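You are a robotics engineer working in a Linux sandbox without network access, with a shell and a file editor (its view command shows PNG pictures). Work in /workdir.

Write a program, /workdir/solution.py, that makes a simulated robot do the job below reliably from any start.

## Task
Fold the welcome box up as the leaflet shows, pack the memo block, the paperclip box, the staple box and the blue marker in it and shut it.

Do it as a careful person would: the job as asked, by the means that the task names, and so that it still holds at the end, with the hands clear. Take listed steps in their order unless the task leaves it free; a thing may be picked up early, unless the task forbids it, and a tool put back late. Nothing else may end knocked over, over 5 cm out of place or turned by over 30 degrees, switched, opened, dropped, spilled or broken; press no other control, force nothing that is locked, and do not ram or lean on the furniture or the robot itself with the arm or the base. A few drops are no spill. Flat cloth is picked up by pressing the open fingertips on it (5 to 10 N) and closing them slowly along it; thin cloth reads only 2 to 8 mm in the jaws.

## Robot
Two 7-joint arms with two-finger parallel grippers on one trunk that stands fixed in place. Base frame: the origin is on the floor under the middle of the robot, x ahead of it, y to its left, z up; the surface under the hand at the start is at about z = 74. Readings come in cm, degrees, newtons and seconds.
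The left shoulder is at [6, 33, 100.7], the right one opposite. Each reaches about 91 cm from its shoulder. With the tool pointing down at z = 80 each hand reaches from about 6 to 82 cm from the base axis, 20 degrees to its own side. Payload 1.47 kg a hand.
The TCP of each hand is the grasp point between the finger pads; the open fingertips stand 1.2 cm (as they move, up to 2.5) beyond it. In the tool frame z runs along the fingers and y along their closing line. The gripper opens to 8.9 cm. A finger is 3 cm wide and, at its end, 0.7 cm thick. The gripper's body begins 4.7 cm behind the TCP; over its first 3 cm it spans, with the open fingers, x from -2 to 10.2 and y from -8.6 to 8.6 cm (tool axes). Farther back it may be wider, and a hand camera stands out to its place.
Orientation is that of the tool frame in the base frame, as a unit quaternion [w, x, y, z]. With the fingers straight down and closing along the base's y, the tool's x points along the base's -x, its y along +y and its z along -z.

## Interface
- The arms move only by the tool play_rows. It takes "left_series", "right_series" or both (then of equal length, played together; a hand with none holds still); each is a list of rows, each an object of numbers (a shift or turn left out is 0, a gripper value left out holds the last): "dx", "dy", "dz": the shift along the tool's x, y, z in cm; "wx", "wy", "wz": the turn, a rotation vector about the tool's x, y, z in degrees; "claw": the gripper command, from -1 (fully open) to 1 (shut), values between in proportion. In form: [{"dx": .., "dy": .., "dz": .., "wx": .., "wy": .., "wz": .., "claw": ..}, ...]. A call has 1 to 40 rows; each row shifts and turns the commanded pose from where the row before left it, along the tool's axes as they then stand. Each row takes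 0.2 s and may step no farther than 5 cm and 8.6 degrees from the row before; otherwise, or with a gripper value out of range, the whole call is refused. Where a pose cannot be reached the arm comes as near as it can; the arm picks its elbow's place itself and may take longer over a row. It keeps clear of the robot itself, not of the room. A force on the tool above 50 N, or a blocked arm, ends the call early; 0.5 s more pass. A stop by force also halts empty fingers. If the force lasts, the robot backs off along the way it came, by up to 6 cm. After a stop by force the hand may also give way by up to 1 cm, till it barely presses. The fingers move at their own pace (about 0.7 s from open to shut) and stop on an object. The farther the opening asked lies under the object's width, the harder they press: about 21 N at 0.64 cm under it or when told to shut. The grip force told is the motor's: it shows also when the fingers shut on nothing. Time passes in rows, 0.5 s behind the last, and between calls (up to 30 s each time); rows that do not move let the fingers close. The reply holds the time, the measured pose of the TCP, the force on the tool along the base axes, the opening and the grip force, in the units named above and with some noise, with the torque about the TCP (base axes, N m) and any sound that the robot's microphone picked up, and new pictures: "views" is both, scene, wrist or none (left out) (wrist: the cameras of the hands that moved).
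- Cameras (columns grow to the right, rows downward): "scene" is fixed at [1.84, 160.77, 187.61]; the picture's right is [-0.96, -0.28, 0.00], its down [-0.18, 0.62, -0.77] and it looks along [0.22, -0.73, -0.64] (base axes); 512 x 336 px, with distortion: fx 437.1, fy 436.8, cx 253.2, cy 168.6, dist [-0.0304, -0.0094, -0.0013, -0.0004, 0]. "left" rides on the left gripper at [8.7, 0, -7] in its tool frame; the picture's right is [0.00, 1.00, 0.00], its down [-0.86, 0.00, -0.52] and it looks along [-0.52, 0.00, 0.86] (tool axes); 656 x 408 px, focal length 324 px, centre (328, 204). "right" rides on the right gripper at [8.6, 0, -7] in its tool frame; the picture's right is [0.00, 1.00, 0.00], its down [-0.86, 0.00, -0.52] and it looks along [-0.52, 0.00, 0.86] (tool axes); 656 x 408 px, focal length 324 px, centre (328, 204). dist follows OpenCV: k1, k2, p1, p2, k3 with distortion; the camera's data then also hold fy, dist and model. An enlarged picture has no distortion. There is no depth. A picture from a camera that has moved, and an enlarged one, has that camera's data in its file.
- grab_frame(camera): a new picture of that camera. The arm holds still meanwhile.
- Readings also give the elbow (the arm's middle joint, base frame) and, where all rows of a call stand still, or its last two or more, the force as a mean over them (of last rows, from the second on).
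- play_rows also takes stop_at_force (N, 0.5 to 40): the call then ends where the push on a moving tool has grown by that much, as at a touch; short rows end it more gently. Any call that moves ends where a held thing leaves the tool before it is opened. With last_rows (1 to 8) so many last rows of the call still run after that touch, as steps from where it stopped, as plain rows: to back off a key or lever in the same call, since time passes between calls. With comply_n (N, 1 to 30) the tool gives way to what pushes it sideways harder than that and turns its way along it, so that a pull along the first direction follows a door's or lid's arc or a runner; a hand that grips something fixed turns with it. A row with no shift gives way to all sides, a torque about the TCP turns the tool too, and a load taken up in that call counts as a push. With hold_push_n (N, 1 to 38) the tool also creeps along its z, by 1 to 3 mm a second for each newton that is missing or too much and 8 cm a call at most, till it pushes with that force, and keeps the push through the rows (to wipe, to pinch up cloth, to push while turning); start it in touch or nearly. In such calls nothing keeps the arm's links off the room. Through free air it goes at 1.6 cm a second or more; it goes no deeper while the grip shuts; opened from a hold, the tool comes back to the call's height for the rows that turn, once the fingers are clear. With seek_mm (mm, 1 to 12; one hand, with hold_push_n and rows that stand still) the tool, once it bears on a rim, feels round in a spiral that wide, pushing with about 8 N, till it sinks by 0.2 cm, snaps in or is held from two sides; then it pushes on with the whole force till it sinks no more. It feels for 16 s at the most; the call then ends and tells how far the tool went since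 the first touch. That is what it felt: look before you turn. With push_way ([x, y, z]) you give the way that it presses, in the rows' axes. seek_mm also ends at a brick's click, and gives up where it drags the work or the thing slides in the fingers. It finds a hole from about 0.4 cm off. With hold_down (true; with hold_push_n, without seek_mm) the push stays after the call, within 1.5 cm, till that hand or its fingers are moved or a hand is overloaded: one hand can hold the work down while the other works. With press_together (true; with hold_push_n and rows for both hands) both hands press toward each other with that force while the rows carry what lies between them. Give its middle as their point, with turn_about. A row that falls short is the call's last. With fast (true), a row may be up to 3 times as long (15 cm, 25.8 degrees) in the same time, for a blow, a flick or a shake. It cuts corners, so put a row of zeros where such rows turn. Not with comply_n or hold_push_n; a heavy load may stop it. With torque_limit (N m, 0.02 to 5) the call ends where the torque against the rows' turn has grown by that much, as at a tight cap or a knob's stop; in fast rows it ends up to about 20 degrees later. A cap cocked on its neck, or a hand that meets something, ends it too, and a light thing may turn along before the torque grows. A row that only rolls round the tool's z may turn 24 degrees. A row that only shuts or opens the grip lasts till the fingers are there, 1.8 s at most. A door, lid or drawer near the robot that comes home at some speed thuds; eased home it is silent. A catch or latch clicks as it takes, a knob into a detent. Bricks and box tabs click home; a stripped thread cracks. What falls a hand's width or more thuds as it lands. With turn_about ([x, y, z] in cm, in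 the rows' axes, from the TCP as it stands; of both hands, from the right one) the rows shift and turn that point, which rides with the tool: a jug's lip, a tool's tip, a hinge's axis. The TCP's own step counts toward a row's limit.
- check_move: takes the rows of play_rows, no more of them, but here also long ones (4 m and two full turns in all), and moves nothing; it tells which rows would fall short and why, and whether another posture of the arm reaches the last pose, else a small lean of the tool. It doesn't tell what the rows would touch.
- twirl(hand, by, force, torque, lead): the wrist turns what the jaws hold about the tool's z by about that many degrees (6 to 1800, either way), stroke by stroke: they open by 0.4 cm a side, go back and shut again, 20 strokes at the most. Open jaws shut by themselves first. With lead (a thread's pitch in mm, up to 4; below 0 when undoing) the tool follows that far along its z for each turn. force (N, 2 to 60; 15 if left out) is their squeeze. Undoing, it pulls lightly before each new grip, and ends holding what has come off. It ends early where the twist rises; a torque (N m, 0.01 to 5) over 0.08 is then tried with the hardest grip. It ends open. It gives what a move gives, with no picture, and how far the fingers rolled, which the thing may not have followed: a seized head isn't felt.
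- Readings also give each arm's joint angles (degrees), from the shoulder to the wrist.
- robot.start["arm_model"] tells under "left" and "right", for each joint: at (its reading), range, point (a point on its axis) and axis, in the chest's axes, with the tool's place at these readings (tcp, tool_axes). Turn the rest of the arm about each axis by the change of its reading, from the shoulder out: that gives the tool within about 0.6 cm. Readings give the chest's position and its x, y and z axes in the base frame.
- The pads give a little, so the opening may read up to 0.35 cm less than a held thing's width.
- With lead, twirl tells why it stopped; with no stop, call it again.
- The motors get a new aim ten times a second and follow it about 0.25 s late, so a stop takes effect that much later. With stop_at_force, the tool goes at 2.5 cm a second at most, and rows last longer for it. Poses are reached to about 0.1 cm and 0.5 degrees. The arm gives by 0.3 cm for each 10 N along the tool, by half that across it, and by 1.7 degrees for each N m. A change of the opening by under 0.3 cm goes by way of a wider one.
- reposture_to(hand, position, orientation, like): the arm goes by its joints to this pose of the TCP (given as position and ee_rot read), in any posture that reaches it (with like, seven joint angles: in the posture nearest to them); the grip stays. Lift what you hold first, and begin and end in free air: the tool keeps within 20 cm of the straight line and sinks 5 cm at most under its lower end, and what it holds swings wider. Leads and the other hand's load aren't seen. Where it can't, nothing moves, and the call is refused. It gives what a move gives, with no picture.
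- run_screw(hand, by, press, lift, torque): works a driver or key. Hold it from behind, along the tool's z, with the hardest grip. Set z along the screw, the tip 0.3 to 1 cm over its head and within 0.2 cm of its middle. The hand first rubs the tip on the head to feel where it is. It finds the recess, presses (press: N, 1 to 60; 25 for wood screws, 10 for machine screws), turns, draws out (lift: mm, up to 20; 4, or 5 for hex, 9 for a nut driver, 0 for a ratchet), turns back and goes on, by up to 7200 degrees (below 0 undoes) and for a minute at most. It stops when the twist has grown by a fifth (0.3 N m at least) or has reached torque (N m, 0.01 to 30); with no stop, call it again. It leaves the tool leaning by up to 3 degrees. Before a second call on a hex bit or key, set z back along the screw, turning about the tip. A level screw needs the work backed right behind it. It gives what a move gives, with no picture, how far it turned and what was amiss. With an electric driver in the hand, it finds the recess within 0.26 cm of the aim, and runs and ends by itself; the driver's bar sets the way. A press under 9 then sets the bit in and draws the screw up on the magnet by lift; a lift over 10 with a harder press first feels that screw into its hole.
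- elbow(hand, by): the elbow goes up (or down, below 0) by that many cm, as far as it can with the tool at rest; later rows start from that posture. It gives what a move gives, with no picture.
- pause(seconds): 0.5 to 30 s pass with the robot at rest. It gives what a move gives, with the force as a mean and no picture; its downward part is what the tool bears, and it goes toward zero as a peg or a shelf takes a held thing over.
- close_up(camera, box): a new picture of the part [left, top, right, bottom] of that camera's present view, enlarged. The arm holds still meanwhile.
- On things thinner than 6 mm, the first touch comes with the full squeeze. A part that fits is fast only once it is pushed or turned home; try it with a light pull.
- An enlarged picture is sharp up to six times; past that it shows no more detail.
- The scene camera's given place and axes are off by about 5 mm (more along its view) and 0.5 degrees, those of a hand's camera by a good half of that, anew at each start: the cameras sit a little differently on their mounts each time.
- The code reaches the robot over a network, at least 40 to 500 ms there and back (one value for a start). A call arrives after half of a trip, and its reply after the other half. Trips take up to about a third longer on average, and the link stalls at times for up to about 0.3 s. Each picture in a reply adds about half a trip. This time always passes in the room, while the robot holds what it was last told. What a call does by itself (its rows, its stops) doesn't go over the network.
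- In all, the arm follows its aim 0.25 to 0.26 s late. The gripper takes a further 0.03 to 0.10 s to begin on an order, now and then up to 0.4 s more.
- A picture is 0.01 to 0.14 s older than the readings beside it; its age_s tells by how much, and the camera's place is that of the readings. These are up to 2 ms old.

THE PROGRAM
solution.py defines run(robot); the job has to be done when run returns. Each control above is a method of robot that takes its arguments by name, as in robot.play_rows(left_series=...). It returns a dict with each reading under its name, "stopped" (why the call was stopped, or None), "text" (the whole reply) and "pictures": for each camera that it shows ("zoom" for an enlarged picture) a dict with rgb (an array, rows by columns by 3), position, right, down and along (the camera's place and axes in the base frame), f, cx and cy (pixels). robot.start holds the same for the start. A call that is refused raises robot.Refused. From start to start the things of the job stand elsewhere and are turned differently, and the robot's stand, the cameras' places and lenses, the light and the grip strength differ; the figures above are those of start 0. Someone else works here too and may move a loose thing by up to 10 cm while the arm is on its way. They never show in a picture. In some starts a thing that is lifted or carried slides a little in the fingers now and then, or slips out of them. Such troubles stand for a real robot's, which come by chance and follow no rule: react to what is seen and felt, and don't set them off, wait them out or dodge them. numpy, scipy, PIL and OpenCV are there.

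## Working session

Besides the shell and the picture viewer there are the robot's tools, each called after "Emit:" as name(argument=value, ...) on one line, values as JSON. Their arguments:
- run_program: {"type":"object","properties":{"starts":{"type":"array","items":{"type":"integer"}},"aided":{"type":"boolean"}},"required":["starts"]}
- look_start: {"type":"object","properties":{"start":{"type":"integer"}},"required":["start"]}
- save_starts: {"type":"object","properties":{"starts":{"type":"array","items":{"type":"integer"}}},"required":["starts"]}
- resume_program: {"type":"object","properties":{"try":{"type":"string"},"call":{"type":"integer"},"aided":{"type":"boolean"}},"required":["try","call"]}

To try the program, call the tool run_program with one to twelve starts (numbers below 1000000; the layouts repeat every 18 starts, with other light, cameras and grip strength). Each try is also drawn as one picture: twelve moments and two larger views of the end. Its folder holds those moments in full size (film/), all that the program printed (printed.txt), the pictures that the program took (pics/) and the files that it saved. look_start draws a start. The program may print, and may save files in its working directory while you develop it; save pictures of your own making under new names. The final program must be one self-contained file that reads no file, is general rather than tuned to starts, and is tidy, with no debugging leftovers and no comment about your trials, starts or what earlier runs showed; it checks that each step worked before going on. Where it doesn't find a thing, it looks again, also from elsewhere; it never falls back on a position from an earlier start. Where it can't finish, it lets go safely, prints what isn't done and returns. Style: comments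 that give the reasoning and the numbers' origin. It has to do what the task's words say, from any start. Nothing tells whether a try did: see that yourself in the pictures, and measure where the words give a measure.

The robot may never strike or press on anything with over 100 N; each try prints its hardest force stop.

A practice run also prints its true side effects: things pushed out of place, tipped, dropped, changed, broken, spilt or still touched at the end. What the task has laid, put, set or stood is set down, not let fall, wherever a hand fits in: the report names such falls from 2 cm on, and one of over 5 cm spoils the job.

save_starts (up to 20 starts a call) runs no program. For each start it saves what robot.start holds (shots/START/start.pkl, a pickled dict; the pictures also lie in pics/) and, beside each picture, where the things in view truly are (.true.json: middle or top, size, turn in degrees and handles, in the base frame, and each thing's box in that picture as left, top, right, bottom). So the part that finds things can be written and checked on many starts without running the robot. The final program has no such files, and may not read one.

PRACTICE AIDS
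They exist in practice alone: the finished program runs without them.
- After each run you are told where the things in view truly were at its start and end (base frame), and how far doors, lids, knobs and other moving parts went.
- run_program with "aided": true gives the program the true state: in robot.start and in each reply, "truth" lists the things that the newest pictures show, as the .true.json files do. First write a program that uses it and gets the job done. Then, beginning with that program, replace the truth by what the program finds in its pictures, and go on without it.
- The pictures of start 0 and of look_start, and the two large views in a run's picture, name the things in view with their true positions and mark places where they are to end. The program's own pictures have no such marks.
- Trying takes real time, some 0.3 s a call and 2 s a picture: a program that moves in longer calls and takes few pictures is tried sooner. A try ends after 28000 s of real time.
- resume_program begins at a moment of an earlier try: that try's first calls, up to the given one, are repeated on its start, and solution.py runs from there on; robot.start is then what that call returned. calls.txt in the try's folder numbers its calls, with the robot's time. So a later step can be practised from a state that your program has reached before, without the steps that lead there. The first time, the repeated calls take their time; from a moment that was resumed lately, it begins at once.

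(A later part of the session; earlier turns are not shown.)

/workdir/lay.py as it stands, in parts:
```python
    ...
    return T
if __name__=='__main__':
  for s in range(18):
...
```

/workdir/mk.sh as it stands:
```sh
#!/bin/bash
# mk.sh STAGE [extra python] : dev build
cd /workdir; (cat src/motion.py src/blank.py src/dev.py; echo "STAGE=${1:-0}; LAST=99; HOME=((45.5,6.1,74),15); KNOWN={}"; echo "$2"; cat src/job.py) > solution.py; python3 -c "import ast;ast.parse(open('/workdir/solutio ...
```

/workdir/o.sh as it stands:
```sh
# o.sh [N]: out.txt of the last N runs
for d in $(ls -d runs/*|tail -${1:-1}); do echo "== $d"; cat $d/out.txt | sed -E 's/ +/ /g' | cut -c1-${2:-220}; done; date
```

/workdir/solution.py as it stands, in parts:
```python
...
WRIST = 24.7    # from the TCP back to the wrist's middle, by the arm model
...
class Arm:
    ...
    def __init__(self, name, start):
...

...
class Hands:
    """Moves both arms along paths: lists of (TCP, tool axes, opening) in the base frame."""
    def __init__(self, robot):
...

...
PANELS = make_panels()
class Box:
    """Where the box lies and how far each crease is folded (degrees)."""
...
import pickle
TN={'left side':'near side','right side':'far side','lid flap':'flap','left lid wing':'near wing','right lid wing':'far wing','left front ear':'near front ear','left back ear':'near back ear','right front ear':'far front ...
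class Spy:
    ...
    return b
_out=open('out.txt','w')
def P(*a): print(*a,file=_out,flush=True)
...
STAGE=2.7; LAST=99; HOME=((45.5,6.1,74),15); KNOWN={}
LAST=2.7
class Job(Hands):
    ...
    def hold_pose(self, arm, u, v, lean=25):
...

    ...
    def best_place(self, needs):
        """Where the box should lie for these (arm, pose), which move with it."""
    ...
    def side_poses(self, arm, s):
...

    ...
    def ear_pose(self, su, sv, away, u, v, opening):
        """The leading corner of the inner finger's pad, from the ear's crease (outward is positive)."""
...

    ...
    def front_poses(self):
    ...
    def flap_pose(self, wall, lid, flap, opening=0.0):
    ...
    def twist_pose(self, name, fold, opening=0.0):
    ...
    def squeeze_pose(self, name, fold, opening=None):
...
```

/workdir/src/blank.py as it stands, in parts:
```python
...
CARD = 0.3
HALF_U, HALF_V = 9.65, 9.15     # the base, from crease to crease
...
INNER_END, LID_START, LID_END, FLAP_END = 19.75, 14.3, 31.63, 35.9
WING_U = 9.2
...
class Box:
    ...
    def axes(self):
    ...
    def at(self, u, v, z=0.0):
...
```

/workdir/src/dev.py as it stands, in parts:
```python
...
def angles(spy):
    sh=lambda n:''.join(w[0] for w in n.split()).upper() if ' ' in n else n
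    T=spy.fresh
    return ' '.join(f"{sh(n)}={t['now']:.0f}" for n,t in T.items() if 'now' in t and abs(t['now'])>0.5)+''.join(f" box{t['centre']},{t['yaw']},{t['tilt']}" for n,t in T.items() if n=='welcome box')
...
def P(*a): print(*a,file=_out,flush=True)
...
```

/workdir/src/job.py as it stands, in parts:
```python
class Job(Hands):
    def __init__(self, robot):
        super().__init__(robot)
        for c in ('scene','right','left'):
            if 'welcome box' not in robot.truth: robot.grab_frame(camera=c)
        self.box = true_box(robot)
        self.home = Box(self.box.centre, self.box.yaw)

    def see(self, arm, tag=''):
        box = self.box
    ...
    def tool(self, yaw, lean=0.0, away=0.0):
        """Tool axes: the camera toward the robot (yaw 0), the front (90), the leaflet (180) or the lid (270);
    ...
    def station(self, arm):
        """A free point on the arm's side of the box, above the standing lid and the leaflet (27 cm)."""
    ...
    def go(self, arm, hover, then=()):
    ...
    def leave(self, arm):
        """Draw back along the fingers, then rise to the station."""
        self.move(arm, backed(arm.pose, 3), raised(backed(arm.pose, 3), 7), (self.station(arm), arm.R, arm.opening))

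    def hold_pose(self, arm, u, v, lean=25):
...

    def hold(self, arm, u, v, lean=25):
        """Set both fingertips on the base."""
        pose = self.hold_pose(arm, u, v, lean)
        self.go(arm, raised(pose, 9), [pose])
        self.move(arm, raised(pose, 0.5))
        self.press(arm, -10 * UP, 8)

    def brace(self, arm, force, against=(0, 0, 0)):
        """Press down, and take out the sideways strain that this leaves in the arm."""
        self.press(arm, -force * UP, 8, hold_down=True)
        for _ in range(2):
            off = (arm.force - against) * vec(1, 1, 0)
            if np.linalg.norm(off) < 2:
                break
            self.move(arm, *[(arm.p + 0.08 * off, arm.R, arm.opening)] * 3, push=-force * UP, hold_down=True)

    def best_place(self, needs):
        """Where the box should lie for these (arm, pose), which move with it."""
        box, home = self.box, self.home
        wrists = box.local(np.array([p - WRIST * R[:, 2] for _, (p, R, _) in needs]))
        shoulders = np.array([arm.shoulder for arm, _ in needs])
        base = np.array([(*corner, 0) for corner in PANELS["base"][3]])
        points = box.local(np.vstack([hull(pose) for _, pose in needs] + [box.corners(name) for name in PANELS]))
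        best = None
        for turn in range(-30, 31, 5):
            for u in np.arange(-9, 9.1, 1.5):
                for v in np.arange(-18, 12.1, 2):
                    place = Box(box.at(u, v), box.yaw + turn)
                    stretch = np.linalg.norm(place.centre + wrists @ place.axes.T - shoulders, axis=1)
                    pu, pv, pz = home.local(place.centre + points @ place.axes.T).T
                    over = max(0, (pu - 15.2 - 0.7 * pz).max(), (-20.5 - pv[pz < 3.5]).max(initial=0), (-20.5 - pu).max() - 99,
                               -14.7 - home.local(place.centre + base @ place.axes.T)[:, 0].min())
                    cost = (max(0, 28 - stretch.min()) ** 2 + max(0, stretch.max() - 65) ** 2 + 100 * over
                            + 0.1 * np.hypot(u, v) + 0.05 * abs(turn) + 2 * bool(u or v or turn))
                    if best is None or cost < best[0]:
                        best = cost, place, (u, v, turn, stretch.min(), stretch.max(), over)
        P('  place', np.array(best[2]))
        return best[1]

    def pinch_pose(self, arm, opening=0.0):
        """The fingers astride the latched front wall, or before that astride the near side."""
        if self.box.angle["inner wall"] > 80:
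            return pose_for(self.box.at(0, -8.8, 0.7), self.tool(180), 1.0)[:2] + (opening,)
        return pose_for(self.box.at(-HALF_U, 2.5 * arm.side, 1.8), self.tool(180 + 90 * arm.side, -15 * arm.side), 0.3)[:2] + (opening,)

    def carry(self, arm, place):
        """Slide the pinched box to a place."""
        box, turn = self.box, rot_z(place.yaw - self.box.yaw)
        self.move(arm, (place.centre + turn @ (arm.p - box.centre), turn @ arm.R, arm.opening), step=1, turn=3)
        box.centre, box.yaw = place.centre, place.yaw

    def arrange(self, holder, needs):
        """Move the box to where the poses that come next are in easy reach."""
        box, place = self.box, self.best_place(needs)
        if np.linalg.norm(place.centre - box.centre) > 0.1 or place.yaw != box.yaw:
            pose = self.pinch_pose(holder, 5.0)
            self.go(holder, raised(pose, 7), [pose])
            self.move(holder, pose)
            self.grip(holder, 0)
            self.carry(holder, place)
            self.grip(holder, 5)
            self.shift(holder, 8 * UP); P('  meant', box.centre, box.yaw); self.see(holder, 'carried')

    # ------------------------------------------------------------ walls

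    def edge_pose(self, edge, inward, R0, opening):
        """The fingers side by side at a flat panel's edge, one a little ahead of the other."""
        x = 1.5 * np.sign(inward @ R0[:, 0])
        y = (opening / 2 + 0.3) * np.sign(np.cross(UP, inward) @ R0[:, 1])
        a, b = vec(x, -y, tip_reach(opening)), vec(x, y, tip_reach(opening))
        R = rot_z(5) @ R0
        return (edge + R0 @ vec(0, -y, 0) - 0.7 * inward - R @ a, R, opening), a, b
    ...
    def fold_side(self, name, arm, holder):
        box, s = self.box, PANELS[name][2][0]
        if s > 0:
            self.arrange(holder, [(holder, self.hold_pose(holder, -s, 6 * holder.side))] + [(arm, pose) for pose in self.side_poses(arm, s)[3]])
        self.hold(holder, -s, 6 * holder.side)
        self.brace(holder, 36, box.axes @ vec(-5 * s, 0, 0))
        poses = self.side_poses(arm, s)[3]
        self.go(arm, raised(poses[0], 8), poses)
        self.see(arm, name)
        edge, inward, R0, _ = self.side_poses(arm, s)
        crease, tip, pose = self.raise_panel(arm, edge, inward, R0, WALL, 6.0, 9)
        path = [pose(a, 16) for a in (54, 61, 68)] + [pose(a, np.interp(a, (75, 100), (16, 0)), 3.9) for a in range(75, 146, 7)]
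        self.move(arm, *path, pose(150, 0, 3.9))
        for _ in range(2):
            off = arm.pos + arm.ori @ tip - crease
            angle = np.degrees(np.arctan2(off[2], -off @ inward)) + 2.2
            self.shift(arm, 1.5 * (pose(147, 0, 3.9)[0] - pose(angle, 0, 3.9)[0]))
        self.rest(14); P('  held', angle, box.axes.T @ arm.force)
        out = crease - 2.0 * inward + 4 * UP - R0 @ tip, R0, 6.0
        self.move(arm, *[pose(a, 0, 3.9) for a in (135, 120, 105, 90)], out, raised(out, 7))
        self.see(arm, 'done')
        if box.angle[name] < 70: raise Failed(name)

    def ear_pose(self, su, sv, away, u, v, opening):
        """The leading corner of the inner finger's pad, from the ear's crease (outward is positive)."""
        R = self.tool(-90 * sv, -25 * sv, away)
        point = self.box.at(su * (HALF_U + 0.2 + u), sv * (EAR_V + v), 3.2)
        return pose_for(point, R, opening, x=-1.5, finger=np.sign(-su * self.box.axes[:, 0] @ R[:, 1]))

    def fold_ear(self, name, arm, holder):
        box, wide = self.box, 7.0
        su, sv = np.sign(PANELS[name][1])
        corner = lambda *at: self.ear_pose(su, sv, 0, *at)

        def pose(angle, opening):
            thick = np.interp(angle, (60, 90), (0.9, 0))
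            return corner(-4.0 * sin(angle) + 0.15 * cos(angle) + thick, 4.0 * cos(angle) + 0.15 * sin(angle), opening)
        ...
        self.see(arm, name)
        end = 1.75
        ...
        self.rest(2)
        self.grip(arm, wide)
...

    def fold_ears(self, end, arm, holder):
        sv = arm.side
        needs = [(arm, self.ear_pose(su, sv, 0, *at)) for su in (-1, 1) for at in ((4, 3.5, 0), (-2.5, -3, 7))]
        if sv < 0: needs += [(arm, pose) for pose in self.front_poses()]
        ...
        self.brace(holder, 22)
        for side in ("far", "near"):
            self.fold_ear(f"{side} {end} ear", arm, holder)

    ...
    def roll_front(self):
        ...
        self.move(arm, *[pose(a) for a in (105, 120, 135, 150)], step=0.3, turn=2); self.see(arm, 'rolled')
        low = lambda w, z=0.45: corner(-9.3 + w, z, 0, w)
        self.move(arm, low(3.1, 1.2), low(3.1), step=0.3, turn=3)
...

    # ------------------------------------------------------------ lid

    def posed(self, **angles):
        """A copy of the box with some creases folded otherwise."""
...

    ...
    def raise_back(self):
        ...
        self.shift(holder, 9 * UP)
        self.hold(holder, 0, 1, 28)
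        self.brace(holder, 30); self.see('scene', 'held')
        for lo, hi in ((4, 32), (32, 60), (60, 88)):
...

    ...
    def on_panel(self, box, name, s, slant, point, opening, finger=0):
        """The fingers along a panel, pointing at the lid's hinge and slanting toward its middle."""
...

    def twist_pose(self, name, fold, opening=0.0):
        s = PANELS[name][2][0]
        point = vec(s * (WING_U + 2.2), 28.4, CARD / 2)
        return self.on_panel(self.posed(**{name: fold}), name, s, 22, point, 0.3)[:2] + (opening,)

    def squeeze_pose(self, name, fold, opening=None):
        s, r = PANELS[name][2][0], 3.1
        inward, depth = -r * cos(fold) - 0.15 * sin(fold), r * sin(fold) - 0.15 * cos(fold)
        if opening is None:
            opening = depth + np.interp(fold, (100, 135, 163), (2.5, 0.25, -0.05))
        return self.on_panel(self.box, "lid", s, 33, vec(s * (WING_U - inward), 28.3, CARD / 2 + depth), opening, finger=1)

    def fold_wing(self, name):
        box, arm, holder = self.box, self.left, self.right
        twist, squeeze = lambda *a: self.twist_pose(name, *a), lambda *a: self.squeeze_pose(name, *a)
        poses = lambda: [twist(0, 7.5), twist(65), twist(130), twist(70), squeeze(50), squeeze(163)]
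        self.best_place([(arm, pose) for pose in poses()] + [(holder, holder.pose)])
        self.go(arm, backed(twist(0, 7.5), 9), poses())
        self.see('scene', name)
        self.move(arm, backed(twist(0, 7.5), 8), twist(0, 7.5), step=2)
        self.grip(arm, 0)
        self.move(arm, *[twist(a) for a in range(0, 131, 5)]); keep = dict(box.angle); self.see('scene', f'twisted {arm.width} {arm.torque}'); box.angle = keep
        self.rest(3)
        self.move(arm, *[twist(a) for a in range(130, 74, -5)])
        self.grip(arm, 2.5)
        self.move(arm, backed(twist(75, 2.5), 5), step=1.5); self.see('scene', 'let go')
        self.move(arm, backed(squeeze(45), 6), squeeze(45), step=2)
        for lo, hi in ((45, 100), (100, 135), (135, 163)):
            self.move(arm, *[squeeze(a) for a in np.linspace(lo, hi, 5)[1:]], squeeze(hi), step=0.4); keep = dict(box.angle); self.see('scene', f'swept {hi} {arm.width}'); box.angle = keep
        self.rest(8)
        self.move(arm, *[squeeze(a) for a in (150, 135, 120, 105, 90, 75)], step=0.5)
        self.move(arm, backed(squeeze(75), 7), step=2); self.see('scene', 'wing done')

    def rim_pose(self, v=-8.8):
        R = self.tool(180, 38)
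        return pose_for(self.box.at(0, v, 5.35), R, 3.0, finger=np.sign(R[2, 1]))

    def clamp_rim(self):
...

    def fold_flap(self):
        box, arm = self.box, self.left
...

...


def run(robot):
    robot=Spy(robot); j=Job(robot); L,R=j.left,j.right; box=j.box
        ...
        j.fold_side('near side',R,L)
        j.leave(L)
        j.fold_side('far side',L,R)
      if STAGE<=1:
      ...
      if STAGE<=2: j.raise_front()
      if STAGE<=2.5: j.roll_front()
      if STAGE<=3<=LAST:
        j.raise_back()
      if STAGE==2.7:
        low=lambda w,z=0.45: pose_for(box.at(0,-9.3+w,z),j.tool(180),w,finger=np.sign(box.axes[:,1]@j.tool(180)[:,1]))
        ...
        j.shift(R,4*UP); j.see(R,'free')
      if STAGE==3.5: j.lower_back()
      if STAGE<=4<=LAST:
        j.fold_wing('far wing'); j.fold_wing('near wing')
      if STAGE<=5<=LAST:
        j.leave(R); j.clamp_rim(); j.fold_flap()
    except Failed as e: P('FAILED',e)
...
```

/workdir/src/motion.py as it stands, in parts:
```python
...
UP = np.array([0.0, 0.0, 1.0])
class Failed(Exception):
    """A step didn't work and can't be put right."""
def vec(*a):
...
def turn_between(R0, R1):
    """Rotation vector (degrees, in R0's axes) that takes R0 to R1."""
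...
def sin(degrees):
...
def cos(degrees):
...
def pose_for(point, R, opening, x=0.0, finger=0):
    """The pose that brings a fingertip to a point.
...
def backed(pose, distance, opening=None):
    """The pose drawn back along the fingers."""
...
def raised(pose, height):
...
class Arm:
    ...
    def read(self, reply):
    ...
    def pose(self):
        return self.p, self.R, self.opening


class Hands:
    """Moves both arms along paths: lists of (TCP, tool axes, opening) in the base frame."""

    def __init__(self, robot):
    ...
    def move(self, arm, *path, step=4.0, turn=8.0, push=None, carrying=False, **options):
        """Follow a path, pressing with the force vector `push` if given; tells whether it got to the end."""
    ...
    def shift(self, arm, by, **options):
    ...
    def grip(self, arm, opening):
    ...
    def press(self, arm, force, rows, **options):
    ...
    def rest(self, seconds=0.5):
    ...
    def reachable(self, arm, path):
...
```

Emit:
resume_program(try="040_start6", call=148, aided=true)

```text
start 6: the program ran to its end; ended at 348 s after 28 calls; force stops 0; side effects: pack is still touched; picture: runs/041_start6/film.png
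truly, at the start (base frame, cm): welcome box middle [45.5, 6.1, 74.1], turned 15.0 degrees; memo block middle [51.8, -34.4, 75.3], turned -83.0 degrees; welcome box inside top [45.5, 6.2, 74.3], turned 15.0 degrees; paperclip box middle [54.1, -24.9, 75.4], turned -167.0 degrees; staple box middle [46.7, -26.6, 75.3], turned -174.0 degrees; blue marker middle [53.6, -43.0, 75.3], turned 102.0 degrees; blue marker cap middle [48.9, -43.9, 75.3], turned 102.0 degrees; welcome box front wall middle [48.6, -5.3, 74.1], turned to -0.0 degrees (shut 90.0, open 0.0); welcome box wall top middle [49.3, -8.0, 74.1], turned to -0.0 degrees (shut 90.0, open 0.0); welcome box inner wall middle [50.0, -10.8, 74.1], turned to -0.0 degrees (shut 90.0, open 0.0); welcome box left front ear middle [36.8, -8.4, 74.1], turned to -0.0 degrees (shut 90.0, open 0.0); welcome box left side middle [33.7, 2.9, 74.1], turned to 0.0 degrees (shut 90.0, open 0.0); welcome box right front ear middle [60.4, -2.1, 74.1], turned to -0.0 degrees (shut 90.0, open 0.0); stationery tray middle [51.7, -33.9, 74.7], turned -171.0 degrees; blue plug middle [58.3, -52.8, 74.6], turned 0.0 degrees; welcome box right side middle [57.3, 9.2, 74.1], turned to 0.0 degrees (shut 90.0, open 0.0)
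truly, at the end (base frame, cm): welcome box middle [44.8, 10.2, 74.1], turned 19.0 degrees; welcome box inside top [44.8, 10.4, 74.3], turned 19.0 degrees; staple box middle [46.7, -26.6, 75.3], turned -174.0 degrees; blue marker middle [53.6, -43.0, 75.3], turned 102.0 degrees; welcome box wall top middle [47.7, 1.9, 79.2], turned to 91.2 degrees (shut 90.0, open 0.0); welcome box front wall middle [47.9, 1.6, 76.7], turned to 89.4 degrees (shut 90.0, open 0.0); welcome box inner wall middle [47.6, 2.2, 76.7], turned to 88.0 degrees (shut 90.0, open 0.0); welcome box left back ear middle [35.5, 16.3, 76.7], turned to 90.6 degrees (shut 90.0, open 0.0); welcome box left front ear middle [41.4, -0.3, 76.7], turned to 89.6 degrees (shut 90.0, open 0.0); welcome box left side middle [35.7, 7.1, 76.7], turned to 89.4 degrees (shut 90.0, open 0.0); welcome box right front ear middle [54.1, 4.1, 76.7], turned to 89.6 degrees (shut 90.0, open 0.0); welcome box back wall middle [41.0, 21.3, 74.2], turned to 0.2 degrees (shut 90.0, open 0.0); welcome box right back ear middle [48.4, 20.8, 76.7], turned to 90.4 degrees (shut 90.0, open 0.0); welcome box right side middle [54.0, 13.4, 76.7], turned to 90.2 degrees (shut 90.0, open 0.0); welcome box lid middle [37.3, 31.9, 74.2], turned to -0.2 degrees (shut 90.0, open 0.0); welcome box left lid wing middle [26.6, 28.5, 74.2], turned to 0.1 degrees (shut 90.0, open 0.0)
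truly, parts that move: welcome box front wall turns from 90 (shut) to 0 (open) degrees: -0 at the start, -0 to 90.7 on the way, 89.4 at the end; welcome box wall top turns from 90 (shut) to 0 (open) degrees: -0 at the start, -0 to 97.8 on the way, 91.2 at the end; welcome box inner wall turns from 90 (shut) to 0 (open) degrees: -0 at the start, -0 to 107.8 on the way, 88 at the end; welcome box left front ear turns from 90 (shut) to 0 (open) degrees: -0 at the start, -0 to 98 on the way, 89.6 at the end; welcome box left side turns from 90 (shut) to 0 (open) degrees: 0 at the start, 0 to 90.6 on the way, 89.4 at the end; welcome box right front ear turns from 90 (shut) to 0 (open) degrees: -0 at the start, -0 to 96.1 on the way, 89.6 at the end; welcome box right side turns from 90 (shut) to 0 (open) degrees: 0 at the start, 0 to 90.2 on the way, 90.2 at the end; welcome box left back ear turns from 90 (shut) to 0 (open) degrees: 90.7 at the start, 90.6 to 90.7 on the way, 90.6 at the end
```

```bash
cd /workdir; sh o.sh
```

```text
== runs/041_start6
1 start WT=98 IW=48 FW=90 FFE=91 NFE=92 NBE=91 NS=91 FBE=90 FS=90 box[44.7, 10.3, 74.1],19.0,0 l [-0.8 2.34 2.42] F[-0. 4. 30.] r [ 0.09 -8.13 4.94] F[-1. -2. 7.]
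4 2.6 2.72 IW=65 FW=89 WT=94 NFE=90 FFE=90 NBE=91 NS=90 FBE=90 FS=90 box[44.8, 10.3, 74.1],19.0,0 r [-0.08 -7.97 2.9 ] F[-1. 0. 1.]
6 2.2 2.47 IW=74 FW=89 WT=89 NFE=90 FFE=90 NBE=91 NS=89 FBE=90 FS=90 box[44.8, 10.3, 74.1],19.0,0 r [-0.09 -8.1 2.94] F[-2. 1. 0.]
8 1.8 2.05 IW=88 FW=89 WT=79 NFE=90 FFE=90 NBE=91 NS=88 FBE=90 FS=90 box[44.8, 10.3, 74.1],19.0,0 r [-0.07 -8.32 2.98] F[-4. 2. -1.]
10 1.4 1.63 IW=100 FW=89 WT=72 NFE=90 FFE=90 NBE=91 NS=88 FBE=90 FS=90 box[44.8, 10.3, 74.1],19.0,0 r [-0.09 -8.53 3.03] F[-2. 3. 1.]
12 1.0 0.93 IW=108 FW=90 WT=72 NFE=90 FFE=90 NBE=91 NS=88 FBE=90 FS=90 box[44.8, 10.2, 74.1],19.0,0 r [-0.03 -8.81 3.02] F[-4. 2. 0.]
15 shut 0.93 IW=107 FW=90 WT=73 FFE=90 NFE=90 NBE=91 NS=88 FBE=90 FS=90 box[44.8, 10.2, 74.1],19.0,0 r [-0.01 -8.83 3.01] F[-4. 2. 0.]
17 open 1.58 FW=90 IW=103 WT=76 FFE=90 NFE=90 NBE=91 NS=89 FBE=90 FS=90 box[44.8, 10.2, 74.1],19.0,0 r [ 0.07 -8.88 3.06] F[ 0. 0. -0.]
 * 21 .0007], [0.0, 1.0, 0.0001], [-0.0007, -0.0001, 1.0]] heard: click, click
22 rim 10 WT=81 FW=90 IW=98 NFE=90 FFE=90 NBE=91 NS=89 FBE=90 FS=90 box[44.8, 10.2, 74.1],19.0,0 r [ 0.02 -11.56 6.27] F[-4. -1. 8.]
24 rim 20 WT=82 FW=90 IW=98 FFE=90 NFE=91 NBE=91 NS=89 FBE=90 FS=90 box[44.8, 10.2, 74.1],19.0,0 r [ 0.03 -11.58 6.19] F[-8. -3. 19.]
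26 rim 35 WT=91 FW=91 IW=88 FFE=91 NFE=91 NBE=91 NS=89 FBE=90 FS=90 box[44.8, 10.2, 74.1],19.0,0 r [ 0.1 -11.62 6. ] F[-14. -6. 34.]
28 free WT=91 FW=89 IW=88 NBE=91 NFE=90 NS=89 FFE=90 FBE=90 FS=90 box[44.8, 10.2, 74.1],19.0,0 r [ -0.09 -11.55 8.37] F[0. 0. 1.]
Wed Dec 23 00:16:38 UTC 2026
```

```bash
cd /workdir; python3 - <<'E'
s=open('src/job.py').read()
a=s.index("        low = lambda w, z=0.45"); b=s.index("    # ------------------------------------------------------------ lid")
s=s[:a]+'''
    def latch_front(self):
        box, arm, R = self.box, self.right, self.tool(180)
        low = lambda w, z=0.45: pose_for(box.at(0, -9.3 + w, z), R, w, finger=np.sign(box.axes[:, 1] @ R[:, 1]))
        self.move(arm, low(3.1, 1.2), low(3.1), step=0.3, turn=3)
        self.heard = ""
        self.move(arm, *[low(w) for w in (2.6, 2.2, 1.8, 1.4, 1.0) for _ in range(3)])
        self.grip(arm, 0); self.see(arm, f'latched {arm.width} {"click" in self.heard}')
        if arm.width > 1.4: raise Failed('latch')
        rim = arm.pos * vec(1, 1, 0) + (box.centre[2] + 5.35) * UP
        self.grip(arm, 2.5)
        self.move(arm, pose_for(rim + UP, R, 2.5), *[pose_for(rim + UP, R, 0)] * 4, pose_for(rim + 0.4 * UP, R, 0))
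        self.press(arm, -36 * UP, 12); self.see(arm, f'pressed {"click" in self.heard}')
        self.move(arm, pose_for(rim + UP, R, 0), *[pose_for(rim + UP, R, 3)] * 3, self.pinch_pose(arm, 3))
        self.grip(arm, 0); self.see(arm, f'pinched {arm.width}')

'''+s[b:]
a=s.index("      if STAGE==2.7:"); b=s.index("      if STAGE==3.5:")
s=s[:a]+s[b:]
s=s.replace("      if STAGE<=2.5: j.roll_front()\n","      if STAGE<=2.5: j.roll_front()\n      if STAGE<=2.7: j.latch_front()\n")
open('src/job.py','w').write(s)
E
./mk.sh 2.7 "LAST=4"
```

```text
(no output)
```

Emit:
resume_program(try="040_start6", call=148, aided=true)

```text
start 6: the program ran to its end; ended at 451 s after 76 calls; force stops 0; side effects: pack is still touched; picture: runs/042_start6/film.png
truly, at the start (base frame, cm): welcome box middle [45.5, 6.1, 74.1], turned 15.0 degrees; memo block middle [51.8, -34.4, 75.3], turned -83.0 degrees; welcome box inside top [45.5, 6.2, 74.3], turned 15.0 degrees; paperclip box middle [54.1, -24.9, 75.4], turned -167.0 degrees; staple box middle [46.7, -26.6, 75.3], turned -174.0 degrees; blue marker middle [53.6, -43.0, 75.3], turned 102.0 degrees; blue marker cap middle [48.9, -43.9, 75.3], turned 102.0 degrees; welcome box front wall middle [48.6, -5.3, 74.1], turned to -0.0 degrees (shut 90.0, open 0.0); welcome box wall top middle [49.3, -8.0, 74.1], turned to -0.0 degrees (shut 90.0, open 0.0); welcome box inner wall middle [50.0, -10.8, 74.1], turned to -0.0 degrees (shut 90.0, open 0.0); welcome box left front ear middle [36.8, -8.4, 74.1], turned to -0.0 degrees (shut 90.0, open 0.0); welcome box left side middle [33.7, 2.9, 74.1], turned to 0.0 degrees (shut 90.0, open 0.0); welcome box right front ear middle [60.4, -2.1, 74.1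], turned to -0.0 degrees (shut 90.0, open 0.0); stationery tray middle [51.7, -33.9, 74.7], turned -171.0 degrees; blue plug middle [58.3, -52.8, 74.6], turned 0.0 degrees; welcome box right side middle [57.3, 9.2, 74.1], turned to 0.0 degrees (shut 90.0, open 0.0)
truly, at the end (base frame, cm): welcome box middle [44.7, 10.7, 74.1], turned 20.0 degrees; memo block middle [51.8, -34.4, 75.3], turned -83.0 degrees; paperclip box middle [54.1, -24.9, 75.4], turned -167.0 degrees; staple box middle [46.7, -26.6, 75.3], turned -174.0 degrees; blue marker middle [53.6, -43.0, 75.3], turned 102.0 degrees; welcome box inner wall middle [47.6, 2.8, 76.7], turned to 89.1 degrees (shut 90.0, open 0.0); welcome box left side middle [35.6, 7.5, 76.7], turned to 89.4 degrees (shut 90.0, open 0.0); welcome box right side middle [53.8, 14.0, 76.7], turned to 90.1 degrees (shut 90.0, open 0.0); welcome box front wall middle [47.8, 2.1, 76.7], turned to 89.4 degrees (shut 90.0, open 0.0); welcome box wall top middle [47.7, 2.4, 79.3], turned to 90.1 degrees (shut 90.0, open 0.0); welcome box left back ear middle [35.3, 16.7, 76.7], turned to 90.5 degrees (shut 90.0, open 0.0); welcome box back wall middle [40.9, 21.3, 75.7], turned to 36.7 degrees (shut 90.0, open 0.0); welcome box right back ear middle [48.1, 21.3, 76.7], turned to 90.3 degrees (shut 90.0, open 0.0); welcome box lid middle [37.8, 29.9, 82.2], turned to -1.5 degrees (shut 90.0, open 0.0); welcome box right lid wing middle [46.5, 32.1, 84.0], turned to 97.8 degrees (shut 90.0, open 0.0); welcome box lid flap middle [34.9, 38.2, 88.4], turned to 0.1 degrees (shut 90.0, open 0.0)
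truly, parts that move: welcome box front wall turns from 90 (shut) to 0 (open) degrees: -0 at the start, -0 to 90.6 on the way, 89.4 at the end; welcome box wall top turns from 90 (shut) to 0 (open) degrees: -0 at the start, -0 to 97.8 on the way, 90.1 at the end; welcome box inner wall turns from 90 (shut) to 0 (open) degrees: -0 at the start, -0 to 106 on the way, 89.1 at the end; welcome box left front ear turns from 90 (shut) to 0 (open) degrees: -0 at the start, -0 to -0 on the way, -0 at the end; welcome box left side turns from 90 (shut) to 0 (open) degrees: 0 at the start, 0 to 90.6 on the way, 89.4 at the end; welcome box right front ear turns from 90 (shut) to 0 (open) degrees: -0 at the start, -0 to -0 on the way, -0 at the end; welcome box right side turns from 90 (shut) to 0 (open) degrees: 0 at the start, 0 to 90.2 on the way, 90.1 at the end; welcome box left back ear turns from 90 (shut) to 0 (open) degrees: 90.6 at the start, 90.5 to 90.6 on the way, 90.5 at the end
```

```bash
cd /workdir; sh o.sh
```

```text
== runs/042_start6
1 start WT=98 IW=48 FW=90 NBE=91 NS=91 FBE=90 FS=90 box[44.7, 10.3, 74.1],19.0,0 l [-0.81 2.33 2.45] F[-1. 6. 29.] r [ 0.09 -8.13 4.93] F[-1. -2. 8.]
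5 latched 0.91 False IW=106 FW=90 WT=74 NBE=91 NS=89 FBE=90 FS=90 box[44.8, 10.3, 74.1],19.0,0 r [-0.2 -8.86 2.91] F[-3. 0. -0.]
 * 8 .0013], [0.0, 1.0, 0.0003], [-0.0013, -0.0003, 1.0]] heard: click, click
9 pressed True WT=92 FW=91 IW=87 NBE=91 NS=90 FBE=90 FS=90 box[44.8, 10.3, 74.1],19.0,0 r [-0.12 -8.75 7.73] F[-13. -5. 29.]
12 pinched 0.92 FW=90 IW=88 WT=92 NBE=91 NS=90 FBE=90 FS=90 box[44.8, 10.3, 74.1],19.0,0 r [-0.32 -8.88 2.78] F[-5. -0. 13.]
 ! 13 stopped in row 3 (left hand): the held thing left the tool; the commanded pose is now the measured one
 place [ 0. 0. 0. 33.3 54.01 0. ]
16 carried FW=90 IW=88 WT=92 NS=90 FS=90 NBE=91 FBE=90 box[44.8, 10.3, 74.2],19.0,0 r [-0.27 -8.89 2.78] F[ 0. 0. -0.]
21 tilted FW=90 IW=89 WT=92 NS=90 FS=90 NBE=91 lid=-2 FBE=90 BW=-2 box[45.0, 10.1, 76.0],19.0,12 l [-0.12 40.62 11.75] F[ 0. 0. -0.]
36 held flap=6 IW=89 NS=90 FS=90 FW=89 WT=90 NBE=90 FBE=90 BW=13 lid=10 box[44.7, 10.6, 74.1],19.0,0 l [ 0.11 33.24 9.45] F[ 1. -2. 0.] r [0.01 0.96 2.61] F[-1. 1. 29.]
38 pulled 32 0.77 flap=1 IW=89 NS=90 FS=90 FW=89 WT=90 BW=35 NBE=90 FBE=90 lid=9 box[44.7, 10.6, 74.1],19.0,0 l [-0.02 28.16 17.78] F[ 2. -4. -4.] r [-0.07 1.02 2.62] F[-1. 1. 27.]
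40 pulled 60 0.55 flap=1 BW=65 IW=89 NS=90 FS=90 FW=89 WT=90 NBE=90 FBE=90 lid=8 box[44.7, 10.6, 74.1],19.0,0 l [ 0.01 17.56 24.7 ] F[ 3. -3. -9.] r [-0.08 1.04 2.62] F[-1. 2. 28.]
42 pulled 88 0.40 BW=90 IW=89 NS=90 FS=90 FW=89 WT=90 NBE=90 FBE=90 lid=11 box[44.7, 10.6, 74.1],19.0,0 l [ 0.11 4.91 25.66] F[ 1. 4. -14.] r [-0.05 1.02 2.61] F[-2. 1. 30.]
47 back up IW=89 NS=90 FS=90 FW=89 WT=90 BW=37 NBE=90 FBE=90 lid=-1 box[44.7, 10.9, 74.1],19.0,0 l [ 0.08 26.38 27.4 ] F[-0. -0. -0.] r [-0.16 0.97 2.6 ] F[-1. 5. 29.]
 place [ 0. 0. 0. 31.22 57.45 0. ]
50 far wing IW=89 NS=90 FS=90 FW=89 WT=90 BW=37 NBE=90 FBE=90 box[44.7, 10.9, 74.1],19.0,0 l [17.1 32.89 17.75] F[-0. -1. -1.] r [-0.18 0.95 2.6 ] F[-2. 4. 28.]
54 twisted 0.31 [-0.05 0.06 0.15] FW=129 IW=89 NS=89 FS=90 FW=89 WT=90 lid=1 NBE=90 BW=35 box[44.7, 10.8, 74.1],19.0,0 l [ 6.37 24.18 15.19] F[-1. 2. 1.] r [-0.1 0.97 2.59] F[-1. 2. 29.]
59 let go IW=89 NS=89 FS=90 FW=89 WT=90 BW=38 NBE=90 FBE=90 FW=74 box[44.7, 10.8, 74.1],19.0,0 l [10.81 26.14 20.35] F[-0. -1. 0.] r [-0.12 0.95 2.59] F[-1. 2. 28.]
62 swept 100 5.63 FW=97 IW=89 NS=89 FS=90 FW=89 WT=90 BW=38 NBE=90 FBE=90 box[44.7, 10.8, 74.1],19.0,0 l [11.29 24.84 12.82] F[1. 1. 1.] r [-0.12 0.94 2.59] F[-1. 2. 30.]
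64 swept 135 2.53 FW=127 IW=89 NS=89 FS=90 FW=89 WT=90 BW=38 NBE=90 FBE=90 box[44.7, 10.8, 74.1],19.0,0 l [ 9.95 24.6 13.62] F[ 4. 0. -1.] r [-0.16 0.94 2.59] F[-2. 2. 28.]
66 swept 163 0.98 FW=164 IW=89 NS=89 FS=90 BW=40 FW=89 WT=90 NBE=90 FBE=90 box[44.7, 10.8, 74.1],20.0,0 l [ 9.5 24.82 13.25] F[ 7. 1. -1.] r [-0.17 0.97 2.59] F[-3. 1. 29.]
70 wing done IW=89 NS=89 FS=90 FW=89 WT=90 NBE=90 BW=37 FBE=90 FW=98 box[44.7, 10.7, 74.1],20.0,0 l [16.42 29.67 16.4 ] F[ 0. 1. -1.] r [-0.16 1.04 2.59] F[-4. 2. 30.]
 place [ 1.5 0. -25. 28.32 51.3 0. ]
 check 10 left hand would fall short: row 2, 3, 4, 5, 6, 9, 10 (row 2: the arm would meet the robot's body; short by 0.0 cm and 36.0 degrees; no clear posture reaches the last pose
 check 16 left hand would fall short: row 10, 11, 12, 13, 14, 15, 16 (row 10: the arm would meet the robot's body; short by 7.5 cm and 0.0 degrees; no clear posture reaches the las
 check 10 left hand would fall short: row 4, 5, 6, 7, 8, 9, 10 (row 4: the arm would meet the robot's body; short by 7.3 cm and 0.0 degrees; no clear posture reaches the last pose 
 check 16 left hand would fall short: row 7, 8, 9, 10, 11, 12, 13, 14, 15, 16 (row 7: joint 2, 7 at its end (1 is at the shoulder); short by 0.1 cm and 3.0 degrees; no clear postur
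FAILED the left arm can't reach its work
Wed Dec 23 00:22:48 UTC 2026
```

```bash
cd /workdir; cat > plan.py <<'E'
import sys,pickle,numpy as np
src=open('solution.py').read().replace("_out=open('out.txt','w')","import sys;_out=open('/dev/null','w')")
G={}; exec(src,G); globals().update(G)
LAY=[(38,30,23),(46,18,3),(40,21,-7),(40,9,13),(46,22,10),(43,22,-8),(45.5,6,15),(49,7,17),(38,21.5,-20),(39,11,12),(41,16,-6),(41,20,-17),(49,20,-8),(41,-0.6,12),(45.5,22,-11),(57,22,1),(51,28,1),(48,29,-7)]
class Rb: pass
def job(i):
    r=Rb(); r.start=pickle.load(open(f'shots/{i}/start.pkl','rb'))
    j=Job.__new__(Job); Hands.__init__(j,r); x,y,a=LAY[i]; j.box=Box((x,y,74),a); j.home=Box((x,y,74),a); return j
def rep(j,needs):
    got=[]; G['P']=lambda *a: got.append(a[1])
    pl=j.best_place(needs); j.box.centre,j.box.yaw=pl.centre,pl.yaw
    return '%3.0f %3.0f %3.0f [%2.0f %2.0f]%s'%(*got[0][:5],'!' if got[0][5]>0.05 else ' ')
if __name__=='__main__':
  for i in range(18):
    j=job(i); L,R=j.left,j.right; b=j.box; o=[]
    st=[np.linalg.norm(p-WRIST*Q[:,2]-a.shoulder) for a,(p,Q,_) in [(L,j.hold_pose(L,1,6))]+[(R,q) for q in j.side_poses(R,-1)[3]]]
    o.append('[%2.0f %2.0f]'%(min(st),max(st)))
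    b.angle['near side']=88
    o.append(rep(j,[(R,j.hold_pose(R,-1,-6))]+[(L,q) for q in j.side_poses(L,1)[3]]))
    b.angle['far side']=88
    ear=lambda a:[(a,j.ear_pose(su,a.side,0,*at)) for su in (-1,1) for at in ((4,3.5,0),(-2.5,-3,7))]
    o.append(rep(j,ear(L)+[(R,j.hold_pose(R,0,-3))]))
    o.append(rep(j,ear(R)+[(R,q) for q in j.front_poses()]+[(L,j.hold_pose(L,0,3))]))
    for n in PANELS:
        if 'ear' in n.split() or n in('front wall','wall top','inner wall'): b.angle[n]=90
    o.append(rep(j,[(L,j.flap_pose(*at)) for at in ((0,25,0),(40,15,0),(88,12,0))]+[(R,j.hold_pose(R,0,1,28))]))
    b.angle['back wall']=37; b.angle['lid']=float(sys.argv[1])
    for n in('far wing','near wing'):
        o.append(rep(j,[(L,q) for q in (j.twist_pose(n,0,7.5),j.twist_pose(n,65),j.twist_pose(n,130),j.squeeze_pose(n,50),j.squeeze_pose(n,163))]+[(R,j.hold_pose(R,0,1,28))])); b.angle[n]=98
    print('%2d'%i,'|'.join(o),np.round(b.centre[:2]),b.yaw)
E
python3 plan.py 0; python3 plan.py 37 | cut -c1-3,90-
```

```text
 0 [29 63]| -4   0   0 [34 57] |  2  12 -10 [24 66] |  2  -8   5 [27 67] |  0   0   0 [37 64] |  0   0   5 [38 64] |  0   0   0 [29 64]  [34. 32.] 23
 1 [40 57]| -4   0   0 [45 59] |  6   0   0 [28 57] |  0   4   0 [41 65] |  0   0   0 [49 61] | -3  -2  10 [39 65] |  0   0 -10 [29 58]  [44. 20.] 3
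 2 [37 58]| -4   0   0 [39 54] |  6   0   0 [28 53] |  0   4   0 [38 59] |  0   0   0 [44 64] | -4  -4  10 [40 64] |  0   0   0 [29 54]  [37. 21.] 3
 3 [33 46]| -4   0   0 [41 54] |  2  12 -10 [17 50] |  0   0   0 [28 53] |  0   0   0 [39 52] |  0   0  10 [32 57] |  2   6   0 [28 58]  [34. 26.] 13
 4 [39 60]| -4   0   0 [43 58] |  6   6   0 [29 65] | -3  -2  -5 [37 65] |  0   0   0 [45 62] | -3  -4   5 [40 65] |  3   2   0 [28 61]  [44. 24.] 10
 5 [41 60]| -4   0   0 [42 57] |  2   2   0 [28 55] |  0   2   0 [37 58] |  0   0   0 [43 65] |  0  -6  15 [40 65] |  0   0  -5 [29 55]  [40. 20.] 2
 6 [35 47]| -4   0   0 [44 60] |  6   0   0 [22 52] |  0   4   0 [36 64] |  0   0   0 [37 54] |  0   0   5 [31 57] |  2   0 -25 [28 53]  [47. 11.] -5
 7 [37 50]| -4   0   0 [48 62] |  6   0   0 [24 56] | -3   4   0 [38 65] |  0   0   0 [36 55] |  0   0   0 [34 60] |  0   0 -25 [30 51]  [46. 10.] -8
 8 [39 60]| -4   0   0 [37 53] |  0   2   0 [28 52] |  0   2   0 [34 51] |  0  -4   0 [38 64] |  2  -2  15 [42 65] |  0   0   0 [32 52]  [34. 21.] -5
 9 [31 47]| -4   0   0 [40 53] |  6  12   0 [18 56] |  0   0   0 [29 61] |  0   0   0 [40 57] |  0   0   5 [35 60] |  0   0 -10 [28 57]  [38. 23.] 7
10 [38 54]| -4   0   0 [41 56] |  6   2   0 [28 54] |  0   2   0 [36 57] |  0   0   0 [46 61] | -4  -4   5 [40 65] |  0   2   0 [28 52]  [38. 18.] -1
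11 [41 58]| -4   0   0 [41 56] |  0   0   0 [27 52] |  0   4   0 [36 52] |  0  -2   0 [41 65] |  2  -6  15 [40 65] |  0   0   0 [28 50]  [37. 17.] -2
12 [46 62]| -4   0   0 [48 63] |  0   0   0 [31 57] |  0   4   0 [41 61] |  0  -2   0 [47 65] |  3  -4  25 [38 64] |  0   0 -15 [29 58]  [47. 18.] 2
13 [28 39]| -4   0   0 [37 59] |  3   2  25 [21 47] |  0   2 -15 [29 57] |  0   0 -10 [29 49] |  0   0   0 [27 53] |  2   2 -30 [29 46]  [39.  5.] -18
14 [44 62]| -4   0   0 [44 59] |  0   0   0 [30 55] |  0   4   0 [39 58] |  0  -4   0 [44 65] |  2  -8  15 [39 65] |  0   0 -10 [29 51]  [41. 15.] -6
15 [52 67]| -4   8   0 [54 69] |  0  -6   0 [36 64] |  2   2 -10 [47 68] |  0  -4  10 [54 65] |  2  -8  20 [40 67] |  2   0 -15 [28 64]  [56. 15.] 6
16 [47 69]| -4   0   0 [48 64] |  0   0   0 [32 63] |  2   4 -10 [46 67] |  0  -6  10 [48 64] |  3  -6  20 [39 65] |  0   0 -15 [29 62]  [50. 20.] 6
17 [46 69]| -4   0   0 [46 61] |  0   0   0 [33 61] |  2   4  -5 [44 65] |  0  -6  10 [46 65] |  2  -4  20 [40 65] |  0   0 -10 [29 62]  [46. 23.] 8
 0  64] |  0   0   0 [32 64] |  4   0 -20 [28 65]  [38. 34.] -2
 1  61] | -4   0   0 [40 65] |  4   4 -10 [28 63]  [47. 26.] -7
 2  64] | -3   0   0 [39 65] |  0   0 -10 [28 57]  [39. 25.] -17
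 3  52] |  0   0   0 [33 57] |  3   2 -25 [28 53]  [37. 22.] -22
 4  62] | -2   0   0 [40 65] |  4   2 -10 [28 65]  [47. 28.] -5
 5  65] | -2  -2   0 [39 65] |  2   2  -5 [28 59]  [41. 26.] -13
 6  54] |  0   0   0 [41 62] |  0  -4  25 [28 57]  [47.  6.] 40
 7  55] |  0   0   0 [41 61] |  4 -14   0 [28 56]  [55. -2.] 17
 8  64] |  0   0   0 [37 62] |  3   2   0 [28 55]  [37. 24.] -20
 9  57] |  0   0   0 [34 58] |  0   2 -30 [28 56]  [38. 25.] -18
10  61] | -3   0   0 [39 65] |  2   0 -15 [28 54]  [41. 20.] -21
11  65] |  0   0   0 [40 65] |  0   2   0 [28 56]  [38. 25.] -17
12  65] |  2  -6  15 [42 65] |  2   0 -25 [29 55]  [47. 17.] -18
13  49] |  0   0   0 [38 55] |  0 -10   5 [28 43]  [40. -7.] 17
14  65] |  2   0  15 [40 65] |  0   0 -20 [28 57]  [43. 23.] -16
15  65] |  3  -8  25 [48 67] |  0   0 -30 [28 62]  [56. 14.] -4
16  64] |  3  -6  20 [43 65] |  3   2 -25 [28 65]  [52. 23.] -4
17  65] |  0  -6  10 [40 65] |  0   0 -25 [29 57]  [44. 21.] -17
```

```bash
cd /workdir; python3 - <<'E'
s=open('src/job.py').read()
a=s.index("    def hold(self, arm"); b=s.index("    def brace(self")
s=s[:a]+'''    def hop(self, arm, pose):
        """Go over the walls to a pose: straight there if the hand hardly turns, else by the station."""
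        lift, hover = max(0, self.box.centre[2] + 11 - arm.p[2]), raised(pose, self.box.centre[2] + 11 - pose[0][2])
        self.shift(arm, lift * UP)
        if np.linalg.norm(turn_between(arm.R, pose[1])) < 45 and lift and self.reachable(arm, [hover, pose]):
            self.move(arm, hover)
        else:
            self.go(arm, hover, [pose])

    def hold(self, arm, spot):
        """Set both fingertips on the base."""
        pose = self.hold_pose(arm, *spot)
        self.hop(arm, pose)
        self.move(arm, raised(pose, 0.5))
        self.press(arm, -10 * UP, 8)
        self.spot = arm, spot

'''+s[b:]
s=s.replace("max(0, 28 - stretch.min()) ** 2 + max(0, stretch.max() - 65) ** 2","max(0, 27 - stretch.min()) ** 2 + max(0, stretch.max() - 66) ** 2")
a=s.index("    def pinch_pose(self"); b=s.index("    def carry(self")
s=s[:a]+s[b:]
s=s.replace("self.pinch_pose(arm, 3))","pose_for(rim - 4.65 * UP, R, 1)[:2] + (3,))")
a=s.index("    def arrange(self"); b=s.index("    # ------------------------------------------------------------ walls")
s=s[:a]+'''    def steady(self, holder, spot, needs, force, against=(0, 0, 0)):
        """Hold the box down at a spot, first moving it to where the other arm's poses are in easy reach."""
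        box, arm = self.box, self.left if holder is self.right else self.right
        place = self.best_place([(holder, self.hold_pose(holder, *spot))] + [(arm, pose) for pose in needs]) if needs else box
        if np.linalg.norm(place.centre - box.centre) > 0.1 or place.yaw != box.yaw:
            pinch = pose_for(box.at(HALF_U * holder.side, 1.5 * holder.side, 2.2), self.tool(180 + 90 * holder.side, -15 * holder.side), 0.3)[:2]
            self.leave(arm)
            self.hop(holder, (*pinch, 5))
            self.move(holder, (*pinch, 5))
            self.grip(holder, 0)
            self.carry(holder, place)
            self.grip(holder, 5)
            self.spot = None
            P('  meant', box.centre, box.yaw); self.see(holder, 'carried')
        if self.spot != (holder, spot):
            if self.spot and self.spot[0] is arm:
                self.leave(arm)
            self.hold(holder, spot)
        self.brace(holder, force, box.axes @ against)

'''+s[b:]
s=s.replace("        self.home = Box(self.box.centre, self.box.yaw)\n","        self.home = Box(self.box.centre, self.box.yaw)\n        self.spot = None\n")
s=s.replace('''        self.move(arm, backed(arm.pose, 3), raised(backed(arm.pose, 3), 7), (self.station(arm), arm.R, arm.opening))
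''','''        if self.spot and self.spot[0] is arm:
            self.spot = None
        if np.linalg.norm(arm.p - self.station(arm)) > 5:
            self.move(arm, backed(arm.pose, 3), raised(backed(arm.pose, 3), 7), (self.station(arm), arm.R, arm.opening))
''')
a=s.index("        if s > 0:\n            self.arrange"); b=s.index("        poses = self.side_poses(arm, s)[3]\n")
s=s[:a]+"        self.steady(holder, (-s, 6 * holder.side), self.side_poses(arm, s)[3] if s > 0 else [], 36, (-5 * s, 0, 0))\n"+s[b:]
a=s.index("        needs = [(arm, self.ear_pose(su, sv, 0"); b=s.index('        for side in ("far", "near"):')
s=s[:a]+'''        needs = [self.ear_pose(su, sv, 0, *at) for su in (-1, 1) for at in ((4, 3.5, 0), (-2.5, -3, 7))]
        self.steady(holder, (0, -3 * sv, 22), needs + (self.front_poses() if sv < 0 else []), 22)
'''+s[b:]
s=s.replace("        R = self.tool(-90 * sv, -25 * sv, away)\n","        R = self.tool(-90 * sv, (away - 25) * sv, away)\n")
s=s.replace("        corner = lambda *at: self.ear_pose(su, sv, 0, *at)\n","""        stretch = lambda away: min(arm.stretch(self.ear_pose(su, sv, away, *at)) for at in ((4, 3.5, 0), (-2.5, -3, wide)))
        away = next((a for a in (0, 3, 6, 9) if stretch(a) > 24), 12); P('  away', away, stretch(away))
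        corner = lambda *at: self.ear_pose(su, sv, away, *at)
""")
s=s.replace("        self.hold(holder, 0, 1, 28)\n","        self.hold(holder, (0, 1, 28))\n")
a=s.index("        self.best_place([(arm, pose) for pose in poses()] + [(holder, holder.pose)])"); b=s.index("        self.go(arm, backed(twist(0, 7.5), 9), poses())")
s=s[:a]+"        self.steady(holder, (0, 1, 28), poses(), 30)\n"+s[b:]
s=s.replace("        j.leave(L)\n        j.fold_side('far","        j.fold_side('far")
s=s.replace("""        j.fold_wing('far wing'); j.fold_wing('near wing')""","""        j.fold_wing('far wing')
      if STAGE<=4.5<=LAST: j.fold_wing('near wing')""")
s=s.replace("      if STAGE<=4<=LAST:\n","      if STAGE in (4,4.5): j.spot=(R,(0,1,28))\n      if STAGE<=4<=LAST:\n")
open('src/job.py','w').write(s)
m=open('src/motion.py').read()
m=m.replace('''        return self.p, self.R, self.opening
''','''        return self.p, self.R, self.opening

    def stretch(self, pose):
        """From the shoulder to the wrist."""
        return np.linalg.norm(pose[0] - WRIST * pose[1][:, 2] - self.shoulder)
''')
open('src/motion.py','w').write(m)
E
tail -9 runs/042_start6/calls.txt; ./mk.sh 4.5 "LAST=5; KNOWN={'inner wall':90,'front wall':90,'wall top':90,'near front ear':90,'far front ear':90,'far back ear':90}"
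```

```text
216 443.4 s play_rows
217 444.9 s play_rows
218 445.0 s grab_frame
219 445.5 s check_move
220 445.6 s check_move
221 447.3 s play_rows
222 450.8 s reposture_to
223 450.8 s check_move
224 450.9 s check_move
```

```bash
cd /workdir; python3 - <<'E'
s=open('src/job.py').read()
a=s.index("    def twist_pose(self"); b=s.index("    def rim_pose(self")
s=s[:a]+'''    def twist_pose(self, name, fold, opening=0.0):
        s = PANELS[name][2][0]
        point = vec(s * (WING_U + 2.2), 28.4, CARD / 2) if s else vec(-1.5, LID_END + 1.8, CARD / 2)
        return self.on_panel(self.posed(**{name: fold}), name, s or 1, 22 * abs(s), point, 0.3)[:2] + (opening,)

    def squeeze_pose(self, name, fold, opening=None):
        s, r = PANELS[name][2][0], 3.1
        inward, depth = -r * cos(fold) - 0.15 * sin(fold), r * sin(fold) - 0.15 * cos(fold)
        if opening is None:
            opening = depth + np.interp(fold, (100, 135, 163), (2.5, 0.25, -0.05))
        point = vec(s * (WING_U - inward), 28.3, CARD / 2 + depth) if s else vec(-1.5, LID_END - inward, CARD / 2 + depth)
        return self.on_panel(self.box, "lid", s or 1, 33 * abs(s), point, opening, finger=1)

    def fold_wing(self, name):
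        box, arm, holder = self.box, self.left, self.right
        twist, squeeze = lambda *a: self.twist_pose(name, *a), lambda *a: self.squeeze_pose(name, *a)
        most = 105 if name == "flap" else 120
        poses = lambda: [twist(0, 7.5), twist(60), twist(most), twist(60), squeeze(50), squeeze(163)]
        self.steady(holder, (0, 1, 28), poses(), 30)
        self.go(arm, backed(twist(0, 7.5), 9), poses())
        self.see('scene', name)
        self.move(arm, backed(twist(0, 7.5), 8), twist(0, 7.5), step=2)
        self.grip(arm, 0)
        self.move(arm, *[twist(a) for a in range(0, most + 1, 5)]); keep = dict(box.angle); self.see('scene', f'twisted {arm.width} {arm.torque}'); box.angle = keep
        self.rest(2)
        self.move(arm, *[twist(a) for a in range(most, most - 56, -5)])
        self.grip(arm, 2.5)
        self.move(arm, backed(twist(most - 55, 2.5), 5), step=1.5); self.see('scene', 'let go')
        self.move(arm, backed(squeeze(45), 5), squeeze(45), step=2)
        for lo, hi in ((45, 100), (100, 135), (135, 163)):
            self.move(arm, *[squeeze(a) for a in np.linspace(lo, hi, 5)[1:]], squeeze(hi), step=0.4); keep = dict(box.angle); self.see('scene', f'swept {hi} {arm.width}'); box.angle = keep
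        self.rest(8)
        self.move(arm, *[squeeze(a) for a in (150, 135, 120, 105, 90, 75)], step=0.5)
        self.move(arm, backed(squeeze(75), 7), step=2); self.see('scene', 'wing done')

'''+s[b:]
a=s.index("    def fold_flap(self"); b=s.index("def run(robot)")
s=s[:a]+"\n"+s[b:]
s=s.replace("j.leave(R); j.clamp_rim(); j.fold_flap()","j.fold_wing('flap')").replace("STAGE in (4,4.5)","STAGE in (4,4.5,5)")
open('src/job.py','w').write(s)
d=open('src/dev.py').read()
d=d.replace("sh=lambda n:","sh=lambda n:n.split()[0][0]+'wing' if 'wing' in n else ")
open('src/dev.py','w').write(d)
E
./mk.sh 4.5 "LAST=5; KNOWN={'inner wall':90,'front wall':90,'wall top':90,'near front ear':90,'far front ear':90,'far back ear':90}"
```

```text
(no output)
```

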